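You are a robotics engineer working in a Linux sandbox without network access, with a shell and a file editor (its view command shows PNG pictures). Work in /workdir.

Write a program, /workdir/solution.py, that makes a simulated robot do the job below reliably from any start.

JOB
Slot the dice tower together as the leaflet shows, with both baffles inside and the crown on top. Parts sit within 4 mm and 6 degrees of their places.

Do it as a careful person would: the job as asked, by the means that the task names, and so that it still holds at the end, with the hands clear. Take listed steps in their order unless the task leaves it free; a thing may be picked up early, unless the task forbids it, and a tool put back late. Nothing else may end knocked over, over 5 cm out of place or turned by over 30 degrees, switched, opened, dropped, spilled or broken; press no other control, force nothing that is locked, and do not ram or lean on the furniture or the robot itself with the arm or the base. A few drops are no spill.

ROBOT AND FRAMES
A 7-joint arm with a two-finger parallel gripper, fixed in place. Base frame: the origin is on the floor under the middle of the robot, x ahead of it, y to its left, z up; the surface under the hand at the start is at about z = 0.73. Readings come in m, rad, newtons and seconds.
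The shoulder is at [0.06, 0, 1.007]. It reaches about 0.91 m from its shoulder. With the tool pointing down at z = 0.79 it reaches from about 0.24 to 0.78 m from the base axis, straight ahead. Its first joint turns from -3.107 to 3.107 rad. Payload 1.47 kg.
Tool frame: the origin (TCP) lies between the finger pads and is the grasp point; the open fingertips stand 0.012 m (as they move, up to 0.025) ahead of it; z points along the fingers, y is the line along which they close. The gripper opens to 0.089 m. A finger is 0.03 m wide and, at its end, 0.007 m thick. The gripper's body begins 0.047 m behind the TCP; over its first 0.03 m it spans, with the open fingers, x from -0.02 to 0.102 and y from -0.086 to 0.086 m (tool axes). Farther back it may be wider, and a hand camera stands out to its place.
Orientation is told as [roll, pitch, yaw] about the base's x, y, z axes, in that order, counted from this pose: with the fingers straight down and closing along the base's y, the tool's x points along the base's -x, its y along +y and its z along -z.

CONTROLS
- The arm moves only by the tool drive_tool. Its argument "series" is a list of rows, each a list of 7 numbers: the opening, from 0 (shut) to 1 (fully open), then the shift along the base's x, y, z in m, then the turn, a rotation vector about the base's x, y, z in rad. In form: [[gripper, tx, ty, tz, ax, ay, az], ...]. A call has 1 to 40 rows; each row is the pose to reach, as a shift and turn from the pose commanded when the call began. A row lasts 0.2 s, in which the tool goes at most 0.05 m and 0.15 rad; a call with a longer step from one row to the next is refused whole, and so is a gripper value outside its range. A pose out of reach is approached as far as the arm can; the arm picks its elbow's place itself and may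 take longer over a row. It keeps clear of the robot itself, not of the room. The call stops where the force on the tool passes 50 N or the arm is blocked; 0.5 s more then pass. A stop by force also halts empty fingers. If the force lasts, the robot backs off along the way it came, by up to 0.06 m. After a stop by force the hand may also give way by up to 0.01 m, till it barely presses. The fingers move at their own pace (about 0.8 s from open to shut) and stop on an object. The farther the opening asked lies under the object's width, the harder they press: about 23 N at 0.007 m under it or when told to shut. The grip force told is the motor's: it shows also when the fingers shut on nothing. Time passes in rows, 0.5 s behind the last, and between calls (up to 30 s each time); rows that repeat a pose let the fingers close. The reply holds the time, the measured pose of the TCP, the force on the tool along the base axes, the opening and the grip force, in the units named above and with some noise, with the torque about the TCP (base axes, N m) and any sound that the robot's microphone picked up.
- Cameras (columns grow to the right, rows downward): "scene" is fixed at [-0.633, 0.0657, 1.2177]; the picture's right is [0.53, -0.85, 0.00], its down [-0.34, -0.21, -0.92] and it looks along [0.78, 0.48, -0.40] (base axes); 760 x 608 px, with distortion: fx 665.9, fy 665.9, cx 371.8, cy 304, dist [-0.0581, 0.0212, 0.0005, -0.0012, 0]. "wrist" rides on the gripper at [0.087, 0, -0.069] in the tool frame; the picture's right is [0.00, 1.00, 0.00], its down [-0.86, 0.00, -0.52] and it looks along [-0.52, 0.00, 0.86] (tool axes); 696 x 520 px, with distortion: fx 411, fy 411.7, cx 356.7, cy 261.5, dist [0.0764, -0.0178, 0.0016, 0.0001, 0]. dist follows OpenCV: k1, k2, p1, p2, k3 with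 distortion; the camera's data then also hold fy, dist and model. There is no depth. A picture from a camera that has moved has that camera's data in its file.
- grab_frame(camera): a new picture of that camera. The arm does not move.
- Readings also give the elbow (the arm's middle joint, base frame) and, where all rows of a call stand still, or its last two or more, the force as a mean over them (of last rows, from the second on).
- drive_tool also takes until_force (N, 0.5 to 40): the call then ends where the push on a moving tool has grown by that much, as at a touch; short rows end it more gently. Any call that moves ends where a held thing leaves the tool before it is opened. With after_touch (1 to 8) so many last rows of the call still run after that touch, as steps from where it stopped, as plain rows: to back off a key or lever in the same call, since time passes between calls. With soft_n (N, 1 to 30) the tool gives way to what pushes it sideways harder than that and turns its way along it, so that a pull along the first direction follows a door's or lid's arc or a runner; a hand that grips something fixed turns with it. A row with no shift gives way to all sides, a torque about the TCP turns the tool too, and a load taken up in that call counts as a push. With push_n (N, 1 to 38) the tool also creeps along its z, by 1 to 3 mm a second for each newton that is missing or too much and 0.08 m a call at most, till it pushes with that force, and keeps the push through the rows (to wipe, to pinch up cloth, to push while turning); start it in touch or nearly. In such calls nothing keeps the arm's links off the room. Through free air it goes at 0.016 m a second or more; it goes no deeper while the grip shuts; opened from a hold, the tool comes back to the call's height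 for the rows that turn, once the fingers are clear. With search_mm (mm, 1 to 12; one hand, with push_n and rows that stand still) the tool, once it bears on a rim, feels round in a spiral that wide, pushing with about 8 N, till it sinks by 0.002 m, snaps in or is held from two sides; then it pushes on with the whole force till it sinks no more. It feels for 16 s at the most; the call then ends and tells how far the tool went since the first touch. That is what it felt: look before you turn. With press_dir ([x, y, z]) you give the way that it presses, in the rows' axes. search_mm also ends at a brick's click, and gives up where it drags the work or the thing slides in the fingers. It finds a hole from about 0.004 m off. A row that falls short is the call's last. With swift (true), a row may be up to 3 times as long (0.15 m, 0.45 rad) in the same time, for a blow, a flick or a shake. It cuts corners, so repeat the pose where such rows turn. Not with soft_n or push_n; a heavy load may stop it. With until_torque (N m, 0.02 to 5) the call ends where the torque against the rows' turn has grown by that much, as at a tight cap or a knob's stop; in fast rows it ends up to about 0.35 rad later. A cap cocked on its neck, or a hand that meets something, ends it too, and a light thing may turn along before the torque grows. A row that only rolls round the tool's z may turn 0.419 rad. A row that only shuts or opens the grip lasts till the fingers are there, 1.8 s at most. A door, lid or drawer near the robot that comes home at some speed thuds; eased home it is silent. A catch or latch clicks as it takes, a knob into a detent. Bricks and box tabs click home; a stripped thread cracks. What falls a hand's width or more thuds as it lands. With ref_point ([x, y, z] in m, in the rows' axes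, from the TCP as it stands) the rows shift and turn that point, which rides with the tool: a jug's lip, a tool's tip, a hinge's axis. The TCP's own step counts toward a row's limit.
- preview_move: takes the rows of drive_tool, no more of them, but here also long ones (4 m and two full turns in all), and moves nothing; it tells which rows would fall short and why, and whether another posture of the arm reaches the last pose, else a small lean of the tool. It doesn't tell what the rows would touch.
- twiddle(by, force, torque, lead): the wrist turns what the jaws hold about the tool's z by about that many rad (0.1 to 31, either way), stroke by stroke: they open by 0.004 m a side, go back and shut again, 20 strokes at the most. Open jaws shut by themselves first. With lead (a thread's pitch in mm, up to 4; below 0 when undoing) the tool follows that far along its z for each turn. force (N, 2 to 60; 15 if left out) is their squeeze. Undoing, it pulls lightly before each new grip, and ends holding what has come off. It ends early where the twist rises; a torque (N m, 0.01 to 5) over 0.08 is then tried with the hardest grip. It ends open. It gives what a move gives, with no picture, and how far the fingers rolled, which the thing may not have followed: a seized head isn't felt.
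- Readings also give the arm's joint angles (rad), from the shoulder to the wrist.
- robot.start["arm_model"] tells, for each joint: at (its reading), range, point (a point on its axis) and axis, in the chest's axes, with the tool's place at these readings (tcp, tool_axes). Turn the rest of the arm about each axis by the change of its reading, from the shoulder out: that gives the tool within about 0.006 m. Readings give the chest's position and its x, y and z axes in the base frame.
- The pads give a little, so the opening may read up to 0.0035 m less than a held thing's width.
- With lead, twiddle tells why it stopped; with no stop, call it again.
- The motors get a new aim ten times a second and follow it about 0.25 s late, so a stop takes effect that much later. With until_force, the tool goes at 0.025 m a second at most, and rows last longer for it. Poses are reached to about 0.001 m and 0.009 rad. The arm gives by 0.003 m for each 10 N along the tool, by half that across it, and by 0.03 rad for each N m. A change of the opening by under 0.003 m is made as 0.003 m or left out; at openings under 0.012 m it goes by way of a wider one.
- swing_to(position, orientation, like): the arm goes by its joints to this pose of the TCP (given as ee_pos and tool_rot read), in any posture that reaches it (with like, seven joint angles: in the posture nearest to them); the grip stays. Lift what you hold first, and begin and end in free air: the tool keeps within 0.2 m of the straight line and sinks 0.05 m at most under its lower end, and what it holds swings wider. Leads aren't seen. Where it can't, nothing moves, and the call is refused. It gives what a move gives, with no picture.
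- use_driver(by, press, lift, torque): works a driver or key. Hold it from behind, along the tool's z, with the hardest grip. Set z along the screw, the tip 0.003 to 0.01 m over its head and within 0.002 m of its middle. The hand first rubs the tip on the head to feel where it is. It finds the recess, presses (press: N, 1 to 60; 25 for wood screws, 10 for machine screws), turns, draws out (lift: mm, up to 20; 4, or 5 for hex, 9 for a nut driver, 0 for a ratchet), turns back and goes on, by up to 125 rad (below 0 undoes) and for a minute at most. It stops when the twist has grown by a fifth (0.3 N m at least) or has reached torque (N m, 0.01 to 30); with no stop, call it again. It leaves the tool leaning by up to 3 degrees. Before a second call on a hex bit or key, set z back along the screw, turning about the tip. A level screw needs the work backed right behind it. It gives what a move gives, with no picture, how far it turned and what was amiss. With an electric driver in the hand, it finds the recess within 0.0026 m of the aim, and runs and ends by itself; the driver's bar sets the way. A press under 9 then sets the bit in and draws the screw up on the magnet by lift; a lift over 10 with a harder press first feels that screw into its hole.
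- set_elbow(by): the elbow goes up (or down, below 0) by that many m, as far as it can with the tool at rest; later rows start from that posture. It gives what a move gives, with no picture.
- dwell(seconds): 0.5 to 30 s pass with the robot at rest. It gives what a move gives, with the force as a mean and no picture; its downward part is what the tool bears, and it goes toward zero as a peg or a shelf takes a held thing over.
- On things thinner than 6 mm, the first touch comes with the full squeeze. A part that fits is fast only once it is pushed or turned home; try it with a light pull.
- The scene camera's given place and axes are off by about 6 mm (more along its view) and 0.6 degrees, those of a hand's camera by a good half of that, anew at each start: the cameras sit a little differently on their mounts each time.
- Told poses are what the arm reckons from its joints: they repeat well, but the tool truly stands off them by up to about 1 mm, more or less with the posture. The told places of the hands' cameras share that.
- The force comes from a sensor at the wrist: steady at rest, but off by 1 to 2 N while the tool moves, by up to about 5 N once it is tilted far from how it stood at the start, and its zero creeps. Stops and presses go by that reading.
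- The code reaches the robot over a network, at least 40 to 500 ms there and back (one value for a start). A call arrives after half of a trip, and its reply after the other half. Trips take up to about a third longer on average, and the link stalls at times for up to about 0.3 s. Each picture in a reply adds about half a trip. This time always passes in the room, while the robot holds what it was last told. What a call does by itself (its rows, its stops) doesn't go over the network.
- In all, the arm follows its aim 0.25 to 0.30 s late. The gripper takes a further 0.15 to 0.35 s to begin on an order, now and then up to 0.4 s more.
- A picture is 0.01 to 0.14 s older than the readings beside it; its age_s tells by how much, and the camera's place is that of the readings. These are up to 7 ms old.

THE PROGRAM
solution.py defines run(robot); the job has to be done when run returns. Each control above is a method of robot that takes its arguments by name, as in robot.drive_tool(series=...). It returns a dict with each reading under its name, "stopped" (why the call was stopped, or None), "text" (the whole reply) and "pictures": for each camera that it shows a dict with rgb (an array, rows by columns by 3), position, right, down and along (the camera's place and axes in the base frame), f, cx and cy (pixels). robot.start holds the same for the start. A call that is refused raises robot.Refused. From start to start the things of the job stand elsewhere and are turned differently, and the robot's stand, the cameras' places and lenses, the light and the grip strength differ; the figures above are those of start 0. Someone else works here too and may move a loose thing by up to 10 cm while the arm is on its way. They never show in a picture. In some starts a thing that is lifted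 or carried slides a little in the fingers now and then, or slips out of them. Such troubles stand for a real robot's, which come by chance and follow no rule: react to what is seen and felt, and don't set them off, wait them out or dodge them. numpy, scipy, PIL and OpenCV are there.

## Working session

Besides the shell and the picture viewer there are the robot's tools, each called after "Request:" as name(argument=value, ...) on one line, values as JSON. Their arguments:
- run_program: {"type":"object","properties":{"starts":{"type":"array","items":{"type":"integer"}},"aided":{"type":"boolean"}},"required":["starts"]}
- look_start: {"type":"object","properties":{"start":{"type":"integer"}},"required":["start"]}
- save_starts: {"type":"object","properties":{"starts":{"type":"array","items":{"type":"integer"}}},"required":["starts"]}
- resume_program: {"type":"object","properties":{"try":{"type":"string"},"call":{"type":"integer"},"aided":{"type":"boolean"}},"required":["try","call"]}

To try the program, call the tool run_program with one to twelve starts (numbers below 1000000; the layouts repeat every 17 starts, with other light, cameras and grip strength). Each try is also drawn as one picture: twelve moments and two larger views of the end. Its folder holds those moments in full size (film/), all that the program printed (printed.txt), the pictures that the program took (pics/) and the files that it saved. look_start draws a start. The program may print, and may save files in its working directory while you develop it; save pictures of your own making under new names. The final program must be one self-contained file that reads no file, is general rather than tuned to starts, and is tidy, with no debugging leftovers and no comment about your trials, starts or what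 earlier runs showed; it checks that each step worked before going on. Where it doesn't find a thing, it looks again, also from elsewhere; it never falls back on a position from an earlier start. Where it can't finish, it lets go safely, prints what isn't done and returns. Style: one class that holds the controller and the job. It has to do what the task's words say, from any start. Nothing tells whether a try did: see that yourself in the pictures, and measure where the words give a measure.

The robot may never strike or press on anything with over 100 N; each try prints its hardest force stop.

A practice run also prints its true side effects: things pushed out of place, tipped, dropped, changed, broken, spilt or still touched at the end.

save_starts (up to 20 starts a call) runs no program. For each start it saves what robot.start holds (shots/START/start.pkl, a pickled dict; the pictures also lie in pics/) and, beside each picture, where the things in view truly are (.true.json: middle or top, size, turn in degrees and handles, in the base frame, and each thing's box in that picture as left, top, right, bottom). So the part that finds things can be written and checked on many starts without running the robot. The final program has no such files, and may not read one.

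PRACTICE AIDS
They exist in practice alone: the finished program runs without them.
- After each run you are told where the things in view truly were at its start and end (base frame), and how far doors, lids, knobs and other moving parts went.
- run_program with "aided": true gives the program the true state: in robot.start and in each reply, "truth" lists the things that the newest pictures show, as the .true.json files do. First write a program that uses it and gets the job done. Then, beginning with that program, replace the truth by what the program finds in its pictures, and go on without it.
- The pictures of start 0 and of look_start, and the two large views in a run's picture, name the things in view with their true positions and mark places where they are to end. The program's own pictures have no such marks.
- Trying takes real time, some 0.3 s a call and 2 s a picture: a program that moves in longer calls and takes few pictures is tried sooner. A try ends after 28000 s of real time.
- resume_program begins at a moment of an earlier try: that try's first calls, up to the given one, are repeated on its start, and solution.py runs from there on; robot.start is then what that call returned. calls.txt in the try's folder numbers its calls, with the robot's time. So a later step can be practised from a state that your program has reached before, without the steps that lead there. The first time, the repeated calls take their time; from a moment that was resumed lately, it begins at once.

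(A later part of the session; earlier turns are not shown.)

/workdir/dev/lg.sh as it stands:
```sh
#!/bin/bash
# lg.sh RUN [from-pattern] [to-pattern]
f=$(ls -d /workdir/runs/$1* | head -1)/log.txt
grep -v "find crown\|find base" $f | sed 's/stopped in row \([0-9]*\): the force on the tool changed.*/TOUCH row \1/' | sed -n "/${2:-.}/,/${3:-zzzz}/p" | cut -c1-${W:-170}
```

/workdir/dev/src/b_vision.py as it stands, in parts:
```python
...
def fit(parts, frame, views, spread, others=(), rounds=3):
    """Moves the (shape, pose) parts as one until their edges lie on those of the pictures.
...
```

View /workdir/pics/a.png

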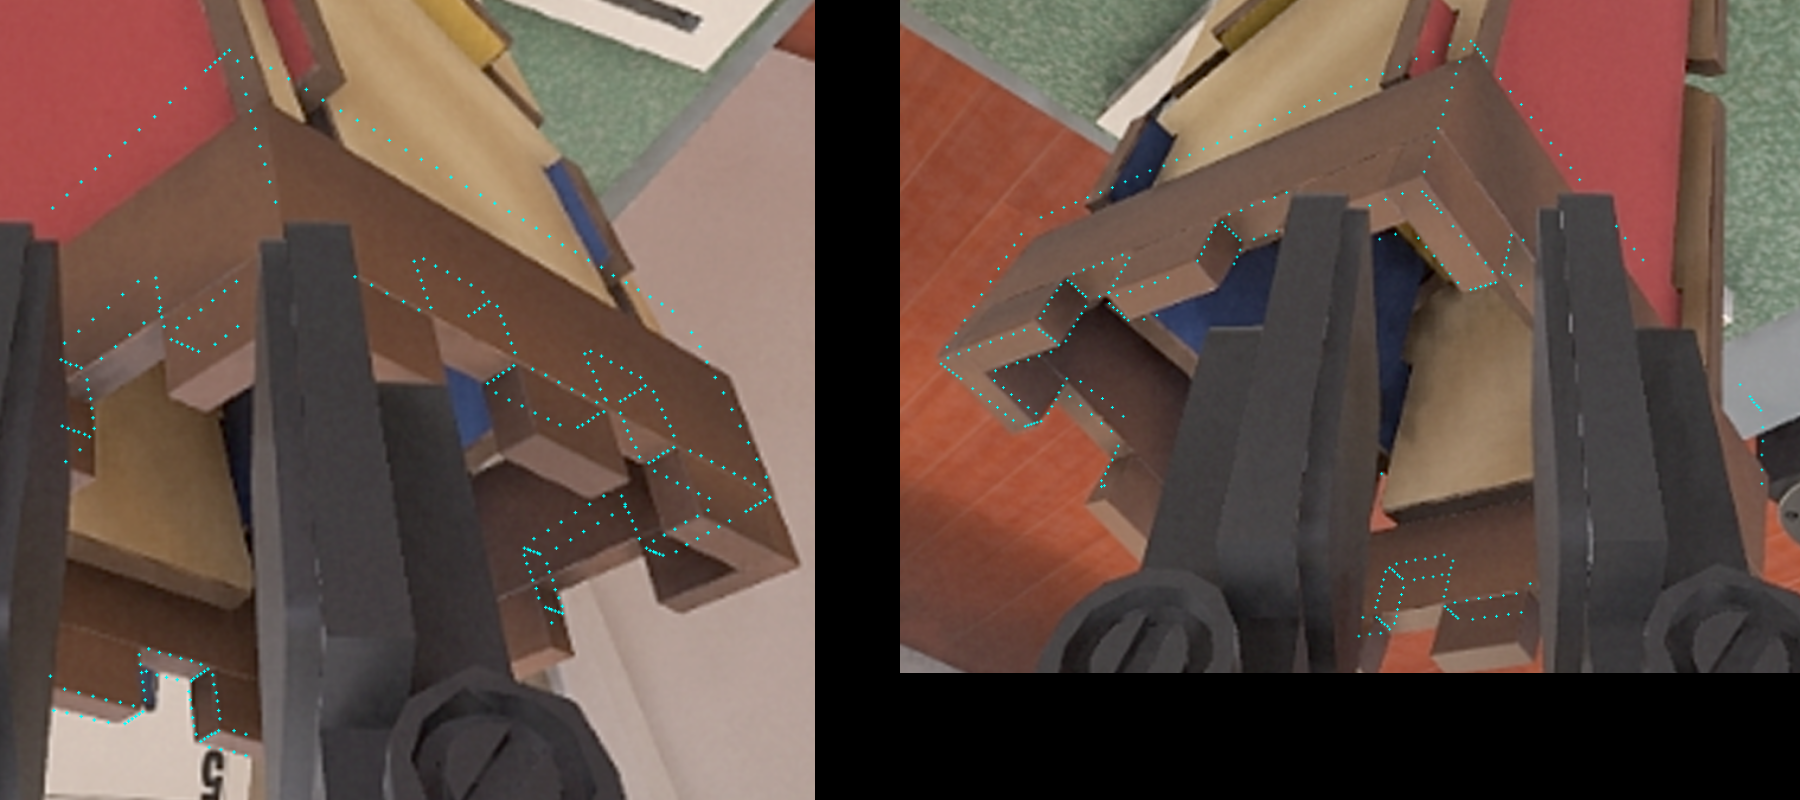

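```bash
cd /workdir/dev; W=170 ./lg.sh 014_start27 "set_part lower" "regroup" | head -52 | sed 's/J\[.*\] sw[-0-9]*//' ; grep -A3 "> search" ../runs/014_start27/log.txt | head; grep "guess lower" ../runs/014_start27/log.txt | head -5
```

```text
> set_part lower baffle cpu 70
> take lower baffle cpu 70
     plan cost 58 grasp [0.0, 0.0, 3.0, 180.0, 0.0, 180.0] tool [472.0, 226.0, 782.0, -135.0, -1.0, -1.0] -> [359.0, 426.0, 851.0, -121.0, 29.0, 47.0] out [-0.0, 0.0, 30.
  #125 t337 3  [426.9 439.9 1036.2] F[0.2 -0.5 0.2] w16.0   
  #126 t343 30  [470.9 226.2 847.3] F[0.2 -0.2 0.2] w16.0   
    fit186 approach lower ba v[46] share 0.96 n 94 step [0.48 0.14 0.03 0.04 -0.0 -0.28]
  #128 t345 3  [471.0 226.2 840.4] F[0.1 -0.3 0.3] w16.0   
  #129 t348 13 5 [471.4 225.6 781.9] F[0.3 -0.3 0.2] w16.0   
     arrived [0.73, -0.02, -0.11, 0.08, -0.03, -0.08]
  #130 t350 3  [471.4 225.7 781.9] F[0.1 0.0 0.2] w6.1   
  #131 t352 10  [471.0 225.9 811.5] F[0.2 -0.2 -0.1] w6.1   
     load fit187.. 86 85 84 84 85 34 35 31 29 82 change [0.6, 0.1, 0.2, 0.3, 0.2, 0.1] centre [471.0, 227.0, 788.0]
  #134 t359 22  [419.2 389.6 900.4] F[-0.2 -0.9 0.1] w6.1   
> insert lower baffle cpu 71
> align lower baffle cpu 71
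     load fit197.. 76 77 75 63 69 51 49 33 35 87 change [0.1, 0.0, -0.3, -0.5, -0.3, -0.0] centre [403.0, 401.0, 886.0]
    fit207 align second s+second s+lower ba v[49] share 0.68 n 688 step [-0.61 0.99 -1.16 -0.07 -0.03 -0.17]
  #137 t362 6  [411.6 393.2 895.9] F[0.0 -0.9 0.1] w6.1   
  #138 t367 22 7 [394.4 402.6 881.6] F[-0.1 -0.9 0.1] w6.1   
     arrived [0.49, -0.17, 0.21, 0.25, -0.04, 0.0]
  #139 t368 2 7 [394.6 402.5 881.6] F[-0.1 -0.9 0.1] w6.1   
     arrived [0.47, -0.29, 0.03, 0.25, -0.04, 0.0]
> align lower baffle cpu 72
     load fit208.. 69 68 61 71 80 76 71 50 45 79 change [-3.9, 0.3, -15.7, 1.0, 1.7, -0.1] centre [364.0, 417.0, 859.0]
    fit218 align second s+second s+lower ba v[51] share 0.64 n 503 step [-0.03 0.06 0.12 -0.02 -0.08 -0.01]
  #142 t372 9  [407.4 399.3 890.9] F[-0.2 -0.8 0.1] w6.1   
  #143 t377 26 7 [387.1 411.8 875.1] F[-0.3 -0.6 3.3] w6.1   
     arrived [-0.37, 0.79, -1.1, -0.16, -0.07, 0.09]
  #144 t380 10 7 [371.0 422.1 861.6] F[0.5 -1.4 5.5] w6.1   
     arrived [-0.79, 0.72, -1.69, -0.21, -0.39, 0.04]
> let_go cpu 73
  #145 t382 3  [371.0 422.0 861.6] F[-0.1 -0.9 0.3] w16.0   
  #146 t386 15  [415.6 394.0 897.0] F[-0.2 -0.8 0.2] w16.0   
     arrived [0.2, -0.92, 1.56, 0.0, -0.0, 0.0]
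> inspect_tower cpu 73
  #147 t392 22  [345.8 347.7 1036.1] F[0.0 -0.4 0.1] w16.0   
  #149 t397 20  [427.3 439.6 1036.2] F[0.3 -0.7 0.3] w16.0   
    fit219 inspect_tower base v[53 54] share 0.80 n 1051 step [-0.09 -0.39 -0.2 0.0 0.03 -0.06]
    fit220 inspect_tower second s v[53 54] share 0.77 n 615 step [-0.37 1.56 -0.46 -0.5 0.05 0.2]
    fit221 inspect_tower second s v[53 54] share 0.73 n 681 step [-0.63 -0.68 -0.17 0.35 0.05 -0.21]
    fit222 inspect_tower lower ba v[53 54] share 0.93 n 140 step [-1.12 1.63 0.31 -0.09 -0.18 0.01]
    fit223 inspect_tower lower ba v[53 54] share 0.28 n 188 step [0.84 -1.84 4.28 -0.0 0.02 0.08]
!! SETBACK the lower baffle isn't in its place
> regroup cpu 75
> set_part lower baffle cpu 128
> retrieve lower baffle cpu 128
!! SETBACK the lower baffle can't be taken where it lies
> regroup cpu 129
> set_part lower baffle cpu 173
> retrieve lower baffle cpu 173
!! SETBACK the lower baffle can't be taken where it lies
> regroup cpu 175
> search lower baffle cpu 115
     guess lower baffle fit271.. 27 23 18 29 81 26 25 34 59 64 -> [361.9, 420.5, 856.9, 48.2, -7.1, 55.1]
> examine lower baffle cpu 123
  #173 t507 26  [340.0 383.7 1007.8] F[0.2 -0.5 0.1] w88.7 J[1.1 -0.0 -0.2 2.0 0.0 1.2 0.4] sw1  
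     guess lower baffle fit49.. 92 -> [471.7, 225.7, 778.8, 45.1, -0.1, -0.9]
     guess lower baffle fit269.. 36 -> None
     guess lower baffle fit271.. 27 23 18 29 81 26 25 34 59 64 -> [361.9, 420.5, 856.9, 48.2, -7.1, 55.1]
     guess lower baffle fit291.. 75 56 57 74 -> [361.9, 420.5, 856.9, 48.2, -7.3, 55.2]
     guess lower baffle fit353.. 82 -> [361.6, 420.4, 856.9, 48.2, -7.2, 55.1]
```

```bash
cd /workdir/dev; for r in "014_start32 second" "014_start35 first" "014_start35 second"; do set -- $r; echo "== $r"; W=130 ./lg.sh $1 "insert $2" "let_go" | grep "load\|fit\|ARRIVED\|TOUCH" | sed 's/J\[.*\] sw[-0-9]*//; s/load fit[0-9]*\.\. .* change/load/; s/ centre.*//; s/  #[0-9]* t[0-9]* [0-9]* 7 \[[^]]*\]//; s/    fit[0-9]* align base v\[[0-9]*\]//' | tr -s ' ' | paste -sd' ' | sed 's/ load/\nload/g' | cut -c1-220; done
```

```text
== 014_start32 second

load [0.2, -0.1, 0.2, -0.4, 0.3, 0.5]  share 0.74 n 545 step [-0.2 0.05 0.34 -0.01 -0.02 -0.15] 
load [0.0, -0.0, -0.1, 0.0, 0.0, -0.1]  share 0.75 n 529 step [-0.01 -0.06 0.04 -0.0 -0.01 0.03]  F[-0.6 0.0 0.8] w6.0 TOUCH row 10  NOT ARRIVED [0.56, 1.15, -19.69, 0.05, -0.2, -0.02] 
load [-0.1, -0.0, -0.3, 0.3, -0.0, 0.2]  share 0.76 n 527 step [-0.39 0.12 0.25 -0.0 -0.02 0.06]  F[0.0 -0.1 0.1] w6.0 TOUCH row 12  NOT ARRIVED [0.39, -0.62, -17.16, -0.14, 0.08, -0.25] 
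load [-0.1, 0.0, 0.1, -0.3, -0.0, -0.2]  share 0.73 n 516 step [0.31 0.19 -0.13 0.0 0.01 -0.21]  F[0.3 0.4 0.2] w6.0 TOUCH row 12  NOT ARRIVED [-0.46, 0.33, -17.73, 0.37, 0.13, 0.1] 
load [-0.2, 0.1, 0.5, 0.1, -0.0, -0.0]  share 0.77 n 568 step [0.06 0.05 0.11 -0.01 -0.02 -0.03]  F[0.1 0.0 0.3] w6.0 TOUCH row 10  NOT ARRIVED [-0.23, 1.38, -19.72, 0.1, -0.0, 0.2] 
load [-0.0, -0.1, 0.1, 0.2, -0.0, 0.1]  share 0.74 n 524 step [0.13 -0.1 -0.13 0.0 0.01 0.03]  F[0.0 -0.2 0.1] w6.0 TOUCH row 10  NOT ARRIVED [0.06, 0.96, -19.82, 0.01, 0.08, 0.12] 
load [0.5, -0.1, -0.8, -0.2, 0.2, -0.2]  share 0.76 n 564 step [-0.02 0.27 0.02 0.0 -0.02 -0.09]  F[0.1 -0.3 0.8] w6.0 TOUCH row 11  NOT ARRIVED [-0.35, 1.41, -19.3, -0.23, -0.1, -0.29] 
load [0.1, -0.5, 0.5, 0.3, 0.0, -0.5]  share 0.75 n 564 step [-0.24 -0.3 -0.06 -0.01 0.01 0.06]  F[0.2 -0.1 -0.5] w6.0 TOUCH row 12  NOT ARRIVED [0.1, 0.94, -17.83, 0.16, -0.05, 0.24] 
load [-0.0, 0.6, -0.3, -0.3, 0.2, -0.2]  share 0.73 n 535 step [0.69 0.39 -0.04 0.01 -0.03 -0.18]
== 014_start35 first

load [0.0, 0.1, 0.7, -0.0, 0.1, -0.1]  share 0.68 n 659 step [-0.18 0.55 -0.01 0.01 -0.01 -0.11] 
load [0.1, -0.0, 0.6, -0.0, 0.7, -0.0]  share 0.73 n 600 step [0.21 -0.22 0.13 0.01 -0.02 0.08]  F[0.2 -0.4 -1.1] w6.0 TOUCH row 12  NOT ARRIVED [7.85, 0.38, -17.26, -0.14, -0.36, 0.32] 
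load [0.1, 0.0, -0.0, -0.0, -0.4, -0.0]  share 0.73 n 622 step [-0.17 0.1 0.07 0.01 -0.01 0.1]  F[-0.1 -1.5 -0.7] w6.0 TOUCH row 12  NOT ARRIVED [7.48, 0.17, -16.98, -0.11, 0.12, 0.22] 
load [-0.2, 0.0, -0.5, -0.1, 0.4, 0.2]  share 0.74 n 628 step [0.26 -0.48 -0.16 -0.01 -0.02 0.48]  F[0.2 -0.5 0.1] w6.0 TOUCH row 12  NOT ARRIVED [8.2, 0.25, -18.2, 0.41, 0.1, -0.38] 
load [0.1, -0.0, 0.3, 0.1, -0.0, -0.1]  share 0.72 n 603 step [0.12 0.06 0.06 0.0 -0.01 0.09]
== 014_start35 second

load [-0.0, 0.1, -1.0, -0.4, 0.0, -0.2]  share 0.89 n 284 step [0.26 -0.18 0.29 -0.02 -0.01 -0.05] 
load [-0.8, 0.2, 0.7, 0.4, 0.4, -0.5]  share 0.88 n 241 step [-0.03 0.11 0.06 0.0 0.01 0.08]  F[1.4 -1.4 -0.7] w6.0 TOUCH row 11  NOT ARRIVED [7.72, -0.46, -16.57, -0.27, 0.16, -0.2] 
load [0.6, -0.2, -0.2, -0.2, -0.4, 0.4]  share 0.68 n 265 step [-0.01 -0.46 0.01 -0.01 0.0 0.04]  F[0.5 -0.2 0.2] w6.0 TOUCH row 12  NOT ARRIVED [7.67, -0.04, -18.52, 0.32, -0.06, 0.15] 
load [-0.4, 0.2, 0.2, 0.2, -0.1, -0.4]  share 0.83 n 230 step [-0.09 0.36 -0.04 0.01 0.01 0.06]  F[0.2 -1.1 0.1] w6.0 TOUCH row 12  NOT ARRIVED [6.89, 0.54, -16.8, -0.18, 0.07, -0.17] 
load [-0.1, 0.1, 0.2, 0.0, 0.1, -0.1]  share 0.72 n 268 step [0.12 0.13 0.18 0.0 0.0 -0.11]  F[0.1 -0.6 0.1] w6.0 TOUCH row 11  NOT ARRIVED [7.53, -0.27, -18.54, 0.1, 0.0, 0.06] 
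load [-0.0, 0.1, 0.2, -0.0, -0.2, -0.0]  share 0.69 n 230 step [0.01 -0.98 0.01 -0.02 0.01 0.16]  F[0.1 -0.9 -0.1] w6.0 TOUCH row 11  NOT ARRIVED [8.87, 0.39, -17.97, 0.23, -0.18, -0.22] 
load [0.1, -0.2, -0.4, 0.1, 0.7, 0.4]  share 0.71 n 262 step [0.12 0.91 0.07 0.02 0.0 -0.08]  F[0.3 -0.7 0.3] w6.0 TOUCH row 10  NOT ARRIVED [7.88, 0.69, -18.48, -0.04, 0.07, 0.25] 
load [0.6, 0.2, -0.0, -0.1, -0.3, -0.3]  share 0.74 n 265 step [-0.09 0.05 0.11 0.0 0.01 -0.03]  F[-0.2 -0.5 -0.4] w6.0 TOUCH row 10  NOT ARRIVED [8.48, 0.1, -17.53, -0.03, -0.1, -0.01] 
load [-0.5, -0.1, 0.1, -0.0, -0.1, 0.1]  share 0.78 n 247 step [-0.09 -0.29 -0.15 0.0 0.01 0.05]
```

```bash
cd /workdir/dev; cat > ins.sh <<'EOF'
#!/bin/bash
# ins.sh RUN PART : compact insertion log
W=150 ./lg.sh $1 "insert $2" "${3:-let_go}" | grep "load\|fit\|ARRIVED\|TOUCH" | sed 's/J\[.*\] sw[-0-9]*//; s/load fit[0-9]*\.\. .* change/load/; s/ centre.*//; s/  #[0-9]* t[0-9]* [0-9]* 7 \[[^]]*\]//; s/    fit[0-9]* align .* v\[[0-9]*\]//; s/NOT ARRIVED/NA/; s/, / /g; s/share //' | tr -s ' ' | paste -sd' ' | sed 's/ load/\nload/g' | cut -c1-200
EOF
chmod +x ins.sh; ./lg.sh 014_start31 . "set_part lower" | tail -12 | grep -v "#\|fit"; grep -A1 "take first\|take second\|take lower" ../runs/014_start31/log.txt | grep plan | cut -c1-170; ./ins.sh 014_start31 lower SETBACK; echo; ./ins.sh 014_start34 lower; echo; ./ins.sh 014_start26 lower
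```

```text
      board [80.5, 469.1, 739.2, -5.2, -0.1, 0.0]
      base [94.4, 539.8, 739.8, 173.3, 0.2, -0.0]
      first side wall [-1.3, -0.2, 0.1, 0.1, -0.1, -0.1]
      second side wall [-1.1, 0.2, 1.0, -0.2, -0.1, 0.2]
      upper baffle [0.8, -1.5, 0.7, 0.0, -0.3, 0.0]
      lower baffle [-0.1, 1.9, 1.5, 0.1, 0.1, 0.1]
      blue end panel [0.5, -0.6, 0.0, 0.2, 0.3, -0.0]
      red end panel [0.1, 1.0, -0.7, -0.0, 0.0, -0.3]
      crown [-1.1, -0.3, -1.1, -0.2, -0.3, -0.2]
     plan cost 20 grasp [0.0, 0.0, -24.0, 180.0, 0.0, 180.0] tool [302.0, 529.0, 927.0, 175.0, 0.0, -0.0] -> [159.0, 572.0, 938.0, -5.0, -0.0, -0.0] out [-0.0, -0.0, 30.0
     plan cost 43 grasp [0.0, 0.0, -16.0, 180.0, 0.0, 180.0] tool [-125.0, 568.0, 934.0, 175.0, 0.0, 0.0] -> [152.0, 495.0, 946.0, -5.0, -0.0, -0.0] out [0.0, -0.0, 30.0]
     plan cost 59 grasp [0.0, 0.0, 3.0, 180.0, 0.0, 180.0] tool [-142.0, 388.0, 784.0, 265.0, 0.0, 0.0] -> [125.0, 535.0, 853.0, 85.0, -4.0, -55.0] out [0.0, -0.0, 30.0]

load [-0.5 0.2 1.0 0.1 -1.4 0.2]  0.68 n 669 step [0.98 -0.2 -0.25 -0.03 -0.05 -0.11] 
load [-0.4 0.1 1.0 0.1 -0.4 0.1]  0.62 n 453 step [0.24 -0.36 -0.05 0.02 -0.02 -0.01]  F[-0.9 -0.3 2.4] w6.0 TOUCH row 9  NA [0.45 1.05 -4.17 -0.21 -0.03 0.03] 
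load [-0.3 0.0 0.8 -0.2 -0.5 0.1]  0.51 n 450 step [-0.63 -0.31 0.87 -0.01 -0.05 -0.38]  F[-0.5 -0.3 2.4] w6.0 TOUCH row 10  NA [0.22 1.65 -4.38 -0.03 -0.11 -0.11] 
load [0.7 -0.0 -2.1 0.4 0.1 -0.1]  0.50 n 441 step [0.1 -0.21 0.09 -0.0 -0.03 -0.18]  F[-1.1 -0.2 1.0] w6.0 TOUCH row 16  NA [0.31 0.03 -17.33 0.02 -0.09 0.2] 
load [-0.7 0.0 1.7 -0.3 -0.3 0.0]  0.52 n 465 step [-0.15 0.75 -0.31 -0.04 -0.02 -0.08]  F[-0.7 0.0 2.1] w6.0 TOUCH row 10  NA [0.67 1.04 -3.76 -0.23 0.06 -0.2] 
load [0.1 -0.0 -0.2 0.3 -0.2 -0.0]  0.45 n 434 step [0.35 -0.48 -0.29 -0.0 -0.01 0.06]  F[-1.0 -0.3 2.3] w6.0 TOUCH row 10  NA [1.09 1.49 -4.35 -0.06 -0.01 -0.05] 
load [0.2 -0.0 -0.6 0.0 0.0 -0.0]  0.54 n 441 step [-0.26 0.26 -0.03 0.0 -0.01 0.1]  F[-1.2 0.2 1.1] w6.0 TOUCH row 16  NA [0.82 -0.1 -18.61 -0.1 0.08 0.16] 
load [-0.5 0.1 1.2 -0.3 -0.4 0.1]  0.47 n 456 step [-0.39 1.02 -0.43 -0.05 -0.03 0.15]  F[-1.3 -0.4 2.3] w6.0 TOUCH row 10  NA [0.86 0.92 -4.31 0.15 0.08 -0.13] 
load [0.3 -0.0 -0.8 0.3 0.1 -0.0]  0.57 n 452 step [0.71 -0.78 -0.31 -0.05 -0.06 0.21]  F[-0.4 -0.9 2.8] w6.0 TOUCH row 6  NA [2.75 0.46 -17.08 -0.23 -0.22 -0.21] 
load [0.2 0.0 -0.6 -0.2 0.2 -0.0]  0.69 n 654 step [0.24 -0.72 0.7 0.02 -0.02 -0.19] 
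load [0.0 0.0 -0.1 -0.0 -0.1 -0.0]  0.68 n 459 step [0.15 0.23 0.06 -0.01 -0.03 -0.05]  fit431 inspect_tower base v[92 93] 0.85 n 1042 step [0.12 -0.06 -0.07 0.02 -0.05 0.01]  fit432 inspect_tower sec
load [-0.7 0.0 -0.5 0.2 -0.3 -0.0] 
load [-0.4 0.0 0.5 -0.1 -0.1 0.0]  0.80 n 735 step [0.38 0.41 -0.01 -0.03 0.02 0.17] 
load [0.1 0.0 -0.3 -0.0 0.1 0.0]  0.60 n 693 step [-1.42 -0.11 0.03 -0.03 -0.05 0.16] 
load [-0.1 -0.0 0.2 -0.0 -0.0 -0.0]  0.42 n 573 step [0.53 0.25 0.04 -0.04 -0.02 -0.04]  fit486 inspect_tower base v[106 107] 0.83 n 847 step [-0.08 0.05 0.7 0.02 -0.0 0.04]  fit487 inspect_tower seco
load [-0.1 0.0 0.2 0.1 -0.5 -0.0] 
load [-0.2 0.0 0.2 -0.0 -0.1 0.1]  0.68 n 751 step [0.38 0.57 -0.55 0.1 0.04 -0.18] 
load [0.2 -0.0 -0.6 -0.0 0.7 -0.1]  0.61 n 690 step [-1.24 -0.12 -0.7 0.03 -0.08 -0.11] 
load [-0.2 -0.0 0.4 -0.0 -0.4 -0.0]  0.56 n 579 step [-0.02 -0.14 0.13 0.0 -0.05 -0.07]  fit536 inspect_tower base v[117 118] 0.87 n 840 step [0.02 0.1 -0.55 0.01 -0.03 0.02]  fit537 inspect_tower sec
load [-0.2 0.1 1.2 0.5 0.3 -0.1] 
load [0.5 -0.2 -0.5 -0.7 -0.5 0.1]  0.70 n 567 step [-1.34 0.09 -0.43 0.01 -0.01 -0.22] 
load [0.1 0.1 0.0 0.2 -0.1 -0.0]  0.67 n 531 step [-0.4 0.35 -0.11 0.01 -0.02 -0.22]  fit584 inspect_tower base v[129 130] 0.90 n 995 step [0.05 -0.03 0.35 -0.02 -0.02 -0.07]  fit585 inspect_tower sec


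load [-0.9 0.0 2.1 -0.2 -0.7 -0.0]  0.73 n 679 step [-0.01 0.74 -0.35 -0.13 -0.12 -0.05] 
load [1.7 0.5 -4.0 0.4 1.1 0.2]  0.67 n 465 step [-0.08 0.29 0.32 -0.05 -0.06 -0.06]  F[-1.0 0.5 -1.6] w6.0 TOUCH row 7  NA [0.01 0.67 -12.95 0.05 0.16 0.14] 
load [1.7 -0.1 -3.9 0.1 1.1 0.1]  0.47 n 483 step [-0.81 -0.17 0.46 -0.04 -0.06 -0.22]  F[-1.2 -0.3 -1.2] w6.0 TOUCH row 8  NA [0.21 0.39 -10.23 -0.27 -0.1 0.18] 
load [-3.0 -0.1 5.0 -0.1 -0.1 0.0]  0.45 n 512 step [-0.26 0.11 -0.49 -0.06 -0.03 0.02]


load [0.2 0.1 -0.7 -0.2 -0.9 -0.0]  0.67 n 699 step [-0.17 -0.27 0.27 0.02 0.0 0.02] 
load [-1.6 -0.0 -3.9 -1.2 -1.5 0.2]  0.60 n 543 step [-0.11 0.02 -0.21 0.04 -0.02 0.1]  F[-0.2 0.2 2.5] w6.0 TOUCH row 9  NA [1.04 -0.98 -8.89 -0.0 0.42 -0.31] 
load [-1.2 -0.0 0.8 0.4 0.4 -0.1]  0.35 n 529 step [2.27 3.12 0.4 0.0 -0.03 -0.44] 
load [2.4 0.2 4.7 1.0 2.5 0.3]  0.31 n 549 step [2.29 2.71 0.02 0.03 -0.01 -0.67]
```

```bash
cd /workdir/dev; W=260 ./lg.sh 014_start26 "set_part upper" "insert upper" | grep -v "guess\|fit\|^      [a-z]" | grep -B4 -A1 "ARRIVED\|plan" | cut -c1-330 | head -50
```

```text
> set_part upper baffle cpu 103
> take upper baffle cpu 103
     plan cost 64 grasp [0.0, 0.0, 3.0, 180.0, 0.0, 180.0] tool [-102.0, 389.0, 783.0, 272.0, 0.0, 1.0] -> [39.0, 571.0, 899.0, 77.0, -12.0, -54.0] out [0.0, -0.0, 30.0]
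  #124 t354 7  [99.9 559.6 1097.3] F[0.5 0.1 0.1] w16.0 J[1.2 0.3 0.4 1.3 -0.1 1.6 -0.8] sw25  
--
  #132 t374 10  [-102.6 388.7 813.1] F[0.6 0.1 -0.4] w6.0 J[0.6 0.6 1.4 2.4 -0.8 0.9 -2.2] sw164  
  #135 t394 34  [-114.7 445.9 1000.6] F[0.2 0.0 -0.4] w6.0 J[1.4 0.4 1.0 1.6 -0.6 1.8 -0.5] sw74  
  #136 t401 34  [-33.6 579.1 952.6] F[0.4 0.2 -0.4] w6.0 J[1.9 1.0 0.4 0.8 -1.0 2.1 0.6] sw16 stopped in row 32: the arm was blocked (arm near the robot's body); the commanded pose is now the measured one stopped in row 32: the arm was blocked (arm near the ro
  #137 t402 dwell  [-33.7 579.1 952.7] F[0.3 0.2 -0.3] w6.0 J[1.9 1.0 0.4 0.8 -1.0 2.1 0.6] sw16  
     NOT ARRIVED [-7.83, 1.85, -4.4, 0.76, 0.06, -4.05]
!! SETBACK the arm was held up on its way
--
  #162 t503 7  [100.0 560.0 1096.9] F[0.5 0.3 -0.3] w6.0 J[1.9 0.4 -0.6 1.2 0.2 1.6 0.7] sw-34  
  #163 t506 swing_to  [100.3 559.9 1097.4] F[0.7 0.2 -0.2] w6.0 J[0.9 0.4 0.9 1.2 -0.3 1.6 1.0] sw57  
  #164 t512 30  [-66.5 557.7 992.1] F[0.0 0.3 -0.3] w6.0 J[1.9 1.0 0.7 0.7 -1.2 2.2 0.7] sw21 stopped in row 24: the arm was blocked (arm near the robot's body); the commanded pose is now the measured one stopped in row 24: the arm was blocked (arm near the ro
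  #165 t514 dwell  [-65.7 558.0 992.4] F[0.4 0.4 -0.1] w6.0 J[1.9 1.0 0.7 0.7 -1.2 2.2 0.7] sw21  
     NOT ARRIVED [-35.54, 18.68, -47.95, 1.85, 0.05, 1.02]
!! SETBACK the arm was held up on its way
```

```bash
cd /workdir/dev; python3 fv.py 014_start27 209 212
```

```text
(no output)
```

View /workdir/pics/a.png

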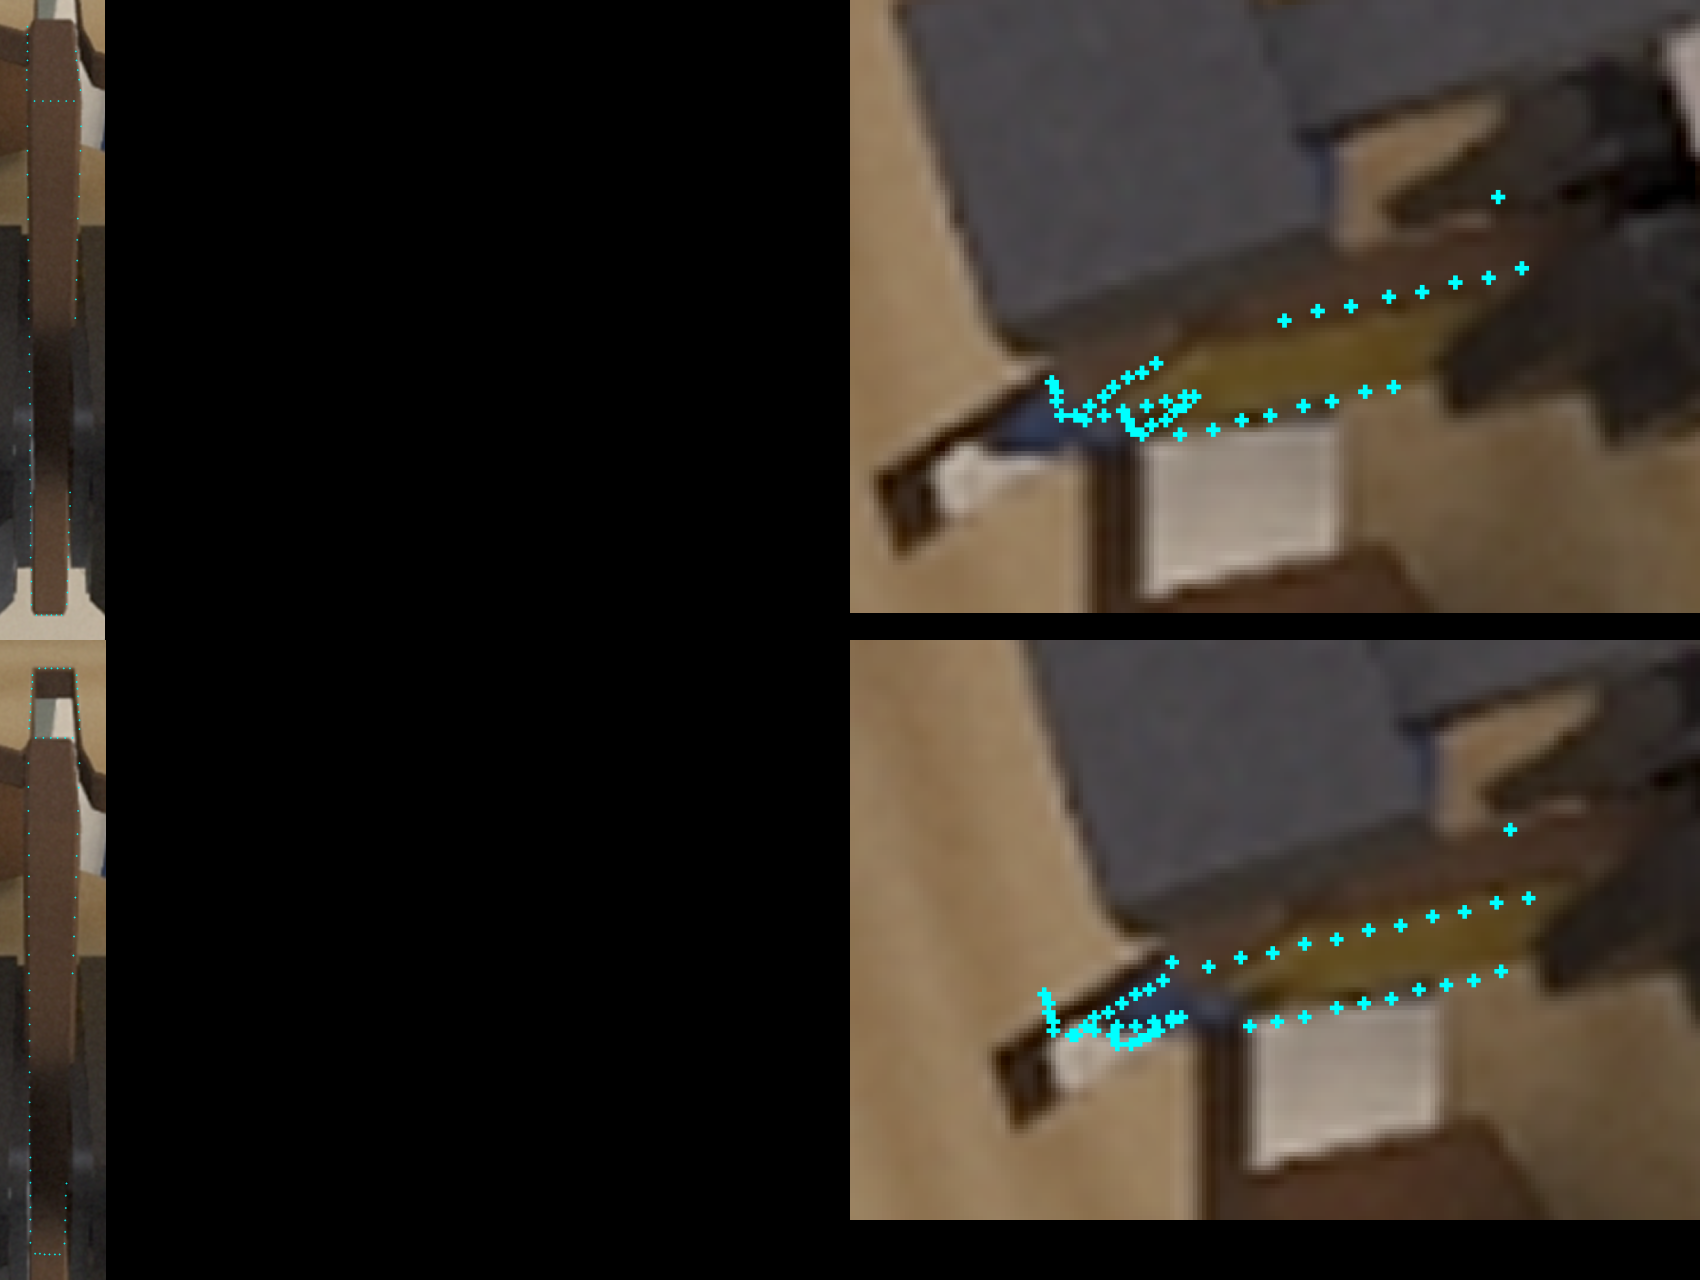

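```bash
cd /workdir/dev; wc -l src/*.py; cat src/a_geom.py
```

```text
  227 src/a_geom.py
  305 src/b_vision.py
  121 src/c_arm.py
  689 src/d_job.py
   98 src/z_dev.py
 1440 total
"""Slots the dice tower together: walls, baffles, end panels and crown, in the leaflet's order.

Lengths are in mm and angles in degrees; poses are 4 x 4 matrices in the robot's base frame.
Things are found by fitting their known shapes to the hand camera's pictures.
"""
import contextlib
import functools
import itertools
from types import SimpleNamespace

import cv2
import numpy as np
from numpy.linalg import inv, norm
from scipy.optimize import least_squares
from scipy.sparse.csgraph import dijkstra
from scipy.spatial.transform import Rotation

TABLE, FELT = 730.0, 739.0
SHOULDER = np.array([60.0, 0.0, 1007.0])
POST = (-105.0, 175.0)
DOWN = np.diag([-1.0, 1.0, -1.0])
UP = np.array([0.0, 0.0, 1.0])
MOST_SETBACKS = 10
SLOPE = 35.0
TOWER_X, WALL_Y, GROOVE_Z, WALL_HEIGHT = -55.0, 39.0, 12.0, 210.0
SLOT_ENDS = {-1: (-9.3, 134.1), 1: (9.3, 85.6)}
# Chroma as it differs from that of the racks, and the range of brightness as a share of theirs.
BIRCH, WALNUT, YELLOW = (0.07, 0.125, 0.36, 1.25), (0.10, 0.07, 0.03, 0.6), (0.09, 0.38, 0.15, 1.3)
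BLUE, RED = (-0.19, -0.28, 0.1, 1.2), (0.39, 0.03, 0.1, 1.1)


# ---------------------------------------------------------------- geometry

def pose(x=0.0, y=0.0, z=0.0, yaw=0.0, pitch=0.0, roll=0.0):
    T = np.eye(4)
    T[:3, :3] = Rotation.from_euler("ZYX", [yaw, pitch, roll], degrees=True).as_matrix()
    T[:3, 3] = x, y, z
    return T


def nudge(step):
    """The pose of a shift and a rotation vector."""
    T = pose(*step[:3])
    T[:3, :3] = Rotation.from_rotvec(step[3:], degrees=True).as_matrix()
    return T


def step_of(T):
    return np.r_[T[:3, 3], Rotation.from_matrix(T[:3, :3]).as_rotvec(degrees=True)]


def apart(A, B):
    """Distance and angle between two poses."""
    step = step_of(inv(A) @ B)
    return norm(step[:3]), norm(step[3:])


def carry(T, points):
    return points @ T[:3, :3].T + T[:3, 3]


def heading(vector):
    return np.degrees(np.arctan2(vector[1], vector[0]))


def wrap(angle):
    return (angle + 180.0) % 360.0 - 180.0


def cross2(a, b):
    return a[..., 0] * b[..., 1] - a[..., 1] * b[..., 0]


def prism(plane, outline, low, high):
    """An outline in the plane 'xy', 'xz' or 'yz', drawn out along the third axis."""
    axes = {"xy": [0, 1, 2], "xz": [0, 2, 1], "yz": [1, 2, 0]}[plane]
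    return SimpleNamespace(axes=axes, outline=np.array(outline, float), low=low, high=high)


def block(x0, x1, y0, y1, z0, z1):
    return prism("xy", [(x0, y0), (x1, y0), (x1, y1), (x0, y1)], z0, z1)


def mirrored(half):
    return list(half) + [(-u, v) for u, v in reversed(half)]


def corners(solid):
    """The corners of a prism's two faces."""
    faces = [np.c_[solid.outline, np.full(len(solid.outline), w)] for w in (solid.low, solid.high)]
    return np.array(faces)[..., np.argsort(solid.axes)]


def pierced(solid, starts, ends):
    """Which of the segments pass through the prism."""
    a, d = starts[:, solid.axes], (ends - starts)[:, solid.axes] + [1e-7, 2e-7, 3e-7]
    faces = (np.array([[solid.low], [solid.high]]) - a[:, 2]) / d[:, 2]
    enter, leave = faces.min(0).clip(0, None), faces.max(0).clip(None, 1)
    hits = enter < leave
    sides = np.roll(solid.outline, -1, 0) - solid.outline
    gap, d = solid.outline - a[hits, None, :2], d[hits, None, :2]
    skew = cross2(d, sides)
    along, on_side = cross2(gap, sides) / skew, cross2(gap, d) / skew
    ahead = (on_side >= 0) & (on_side < 1) & (along > enter[hits, None])
    hits[hits] = (ahead.sum(1) % 2 == 1) | (ahead & (along < leave[hits, None])).any(1)
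    return hits


def inside(solids, points):
    return np.any([pierced(solid, points, points) for solid in solids], axis=0)


def bounds(solid):
    points = corners(solid).reshape(-1, 3)
    return np.array([points.min(0), points.max(0)])


def skin(boxes, spacing=10.0):
    """Points all over the faces of the boxes."""
    points = []
    for low, high in boxes:
        axes = [np.linspace(a, b, int((b - a) / spacing) + 2) for a, b in zip(low, high)]
        grid = np.stack(np.meshgrid(*axes), -1).reshape(-1, 3)
        points.append(grid[((grid == low) | (grid == high)).any(1)])
    return np.vstack(points)


def filling(form, count):
    """Points strewn through the shape."""
    points = np.random.default_rng(0).uniform(*form.hull, (12 * count, 3))
    return points[inside(form.solids, points)][:count]


def shape(*solids):
    """A union of prisms, with points and directions along its real edges."""
    points, tangents = [], []
    for solid in solids:
        faces = corners(solid)
        starts = np.vstack([faces[0], faces[1], faces[0]])
        ends = np.vstack([*np.roll(faces, -1, 1), faces[1]])
        for a, b in zip(starts, ends):
            length = norm(b - a)
            if length > 4.5:
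                count = int(np.clip(length / 3, 6, 30))
                points.append(a + np.outer((np.arange(count) + 1) / (count + 1), b - a))
                tangents.append(np.tile((b - a) / length, (count, 1)))
    points, tangents = np.vstack(points), np.vstack(tangents)
    across = np.cross(tangents, [0.31, 0.57, 0.76])
    across *= 0.3 / norm(across, axis=1, keepdims=True)
    filled = sum(inside(solids, points + np.cos(a) * across + np.sin(a) * np.cross(tangents, across))
                 for a in np.arange(16) * np.pi / 8)
    real = (filled != 8) & (filled != 16)
    boxes = np.array([bounds(solid) for solid in solids])
    return SimpleNamespace(solids=solids, points=points[real], tangents=tangents[real], boxes=boxes,
                           hull=np.array([boxes[:, 0].min(0), boxes[:, 1].max(0)]))


# ---------------------------------------------------------------- the things of the job
# A plate's frame lies in the middle of its top edge, with y across its thickness and z up.

def wall_shape():
    def flank(side):
        x, z = abs(SLOT_ENDS[side][0]), SLOT_ENDS[side][1]
        slot = [(35.7, 19.3), (32.0, 18.2), (2.0, -2.9), (-2.0, 2.9), (29.0, 24.6), (35.7, 32.0)]
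        top = [(45, 208.5), (43.5, 210), (40.5, 210), (38.5, 207), (38.5, 174), (31.5, 174),
               (31.5, 207), (29.5, 210)]
        outline = [(45, 0)] + [(x + u, z + v) for u, v in slot] + top
        return [(side * u, v - WALL_HEIGHT) for u, v in outline]
    return shape(prism("xz", flank(1) + flank(-1)[::-1], -3, 3))


def panel_shape(height):
    return shape(block(-35.6, 35.6, -3, 3, -12, 0), block(-49, 49, -3, 3, -36, -12),
                 block(-35.6, 35.6, -3, 3, -height, -36))


def baffle_shape():
    half = [(49, 0), (49, -24), (35.6, -24), (35.6, -39), (32.6, -42)]
    return shape(prism("xz", mirrored(half), -3, 3))


def base_shape():
    grooved = [(56, 0), (56, 31), (44, 31), (42.3, 29), (42.3, 12), (35.7, 12), (35.7, 29), (34, 31)]
    return shape(block(-112, -101, -56, 56, 0, 31), prism("yz", mirrored(grooved), -101, -9),
                 block(-9, 2, -56, 56, 0, 31), prism("xz", [(-84, 31), (-84, 67), (-15, 31)], -32.5, 32.5),
                 block(2, 104, -48, 48, 0, 13), block(2, 104, -56, -48, 0, 35), block(2, 104, 48, 56, 0, 35),
                 block(104, 112, -56, 56, 0, 35))


def crown_shape():
    def side(end, corner):
        return mirrored([(end, 0), (end, 32), (corner, 32), (corner, 22), (9.7, 22), (9.7, 32)])
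    return shape(prism("xz", side(52, 26.4), 43, 49), prism("xz", side(52, 26.4), -49, -43),
                 prism("yz", side(43, 29.3), 46, 52), prism("yz", side(43, 29.3), -52, -46))


def board_shape():
    return shape(block(-300, 300, -180, 180, -9, 0), block(-275, -155, -155, 95, 0, 16),
                 block(155, 275, -155, 95, 0, 16))


def fingertip(opening):
    """How far the fingertips stand ahead of the tool's origin."""
    return 26 - 13 * (opening / 89) ** 2


def finger_solids(opening):
    pad, tip = opening / 2, fingertip(opening)
    links = ((16, pad, pad + 7, tip - 39, tip), (16, pad + 7, pad + 15, tip - 39, tip - 11),
             (16, pad + 2, pad + 21, -50, tip - 39), (8, pad + 21, pad + 31, -50, tip - 48),
             (8, pad + 31, 55 + pad * 0.7, -62, tip - 58))
    return [block(-x, x, *sorted((side * y0, side * y1)), z0, z1)
            for side in (-1, 1) for x, y0, y1, z0, z1 in links]


def hand_solids(opening):
    """The gripper with its camera, and the wrist behind it, in the tool's frame."""
    return finger_solids(opening) + [
        block(-29, 29, -54, 54, -85, -45), block(-35, 35, -53, 53, -150, -85),
        block(-58, -36, -18, 18, -122, -78), block(76, 112, -14, 14, -102, -63),
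        block(36, 90, -6, 6, -135, -98), block(-42, 42, -42, 42, -290, -150)]



@functools.cache
def hand_points(opening):
    return skin([bounds(solid) for solid in hand_solids(opening)], 11)
```

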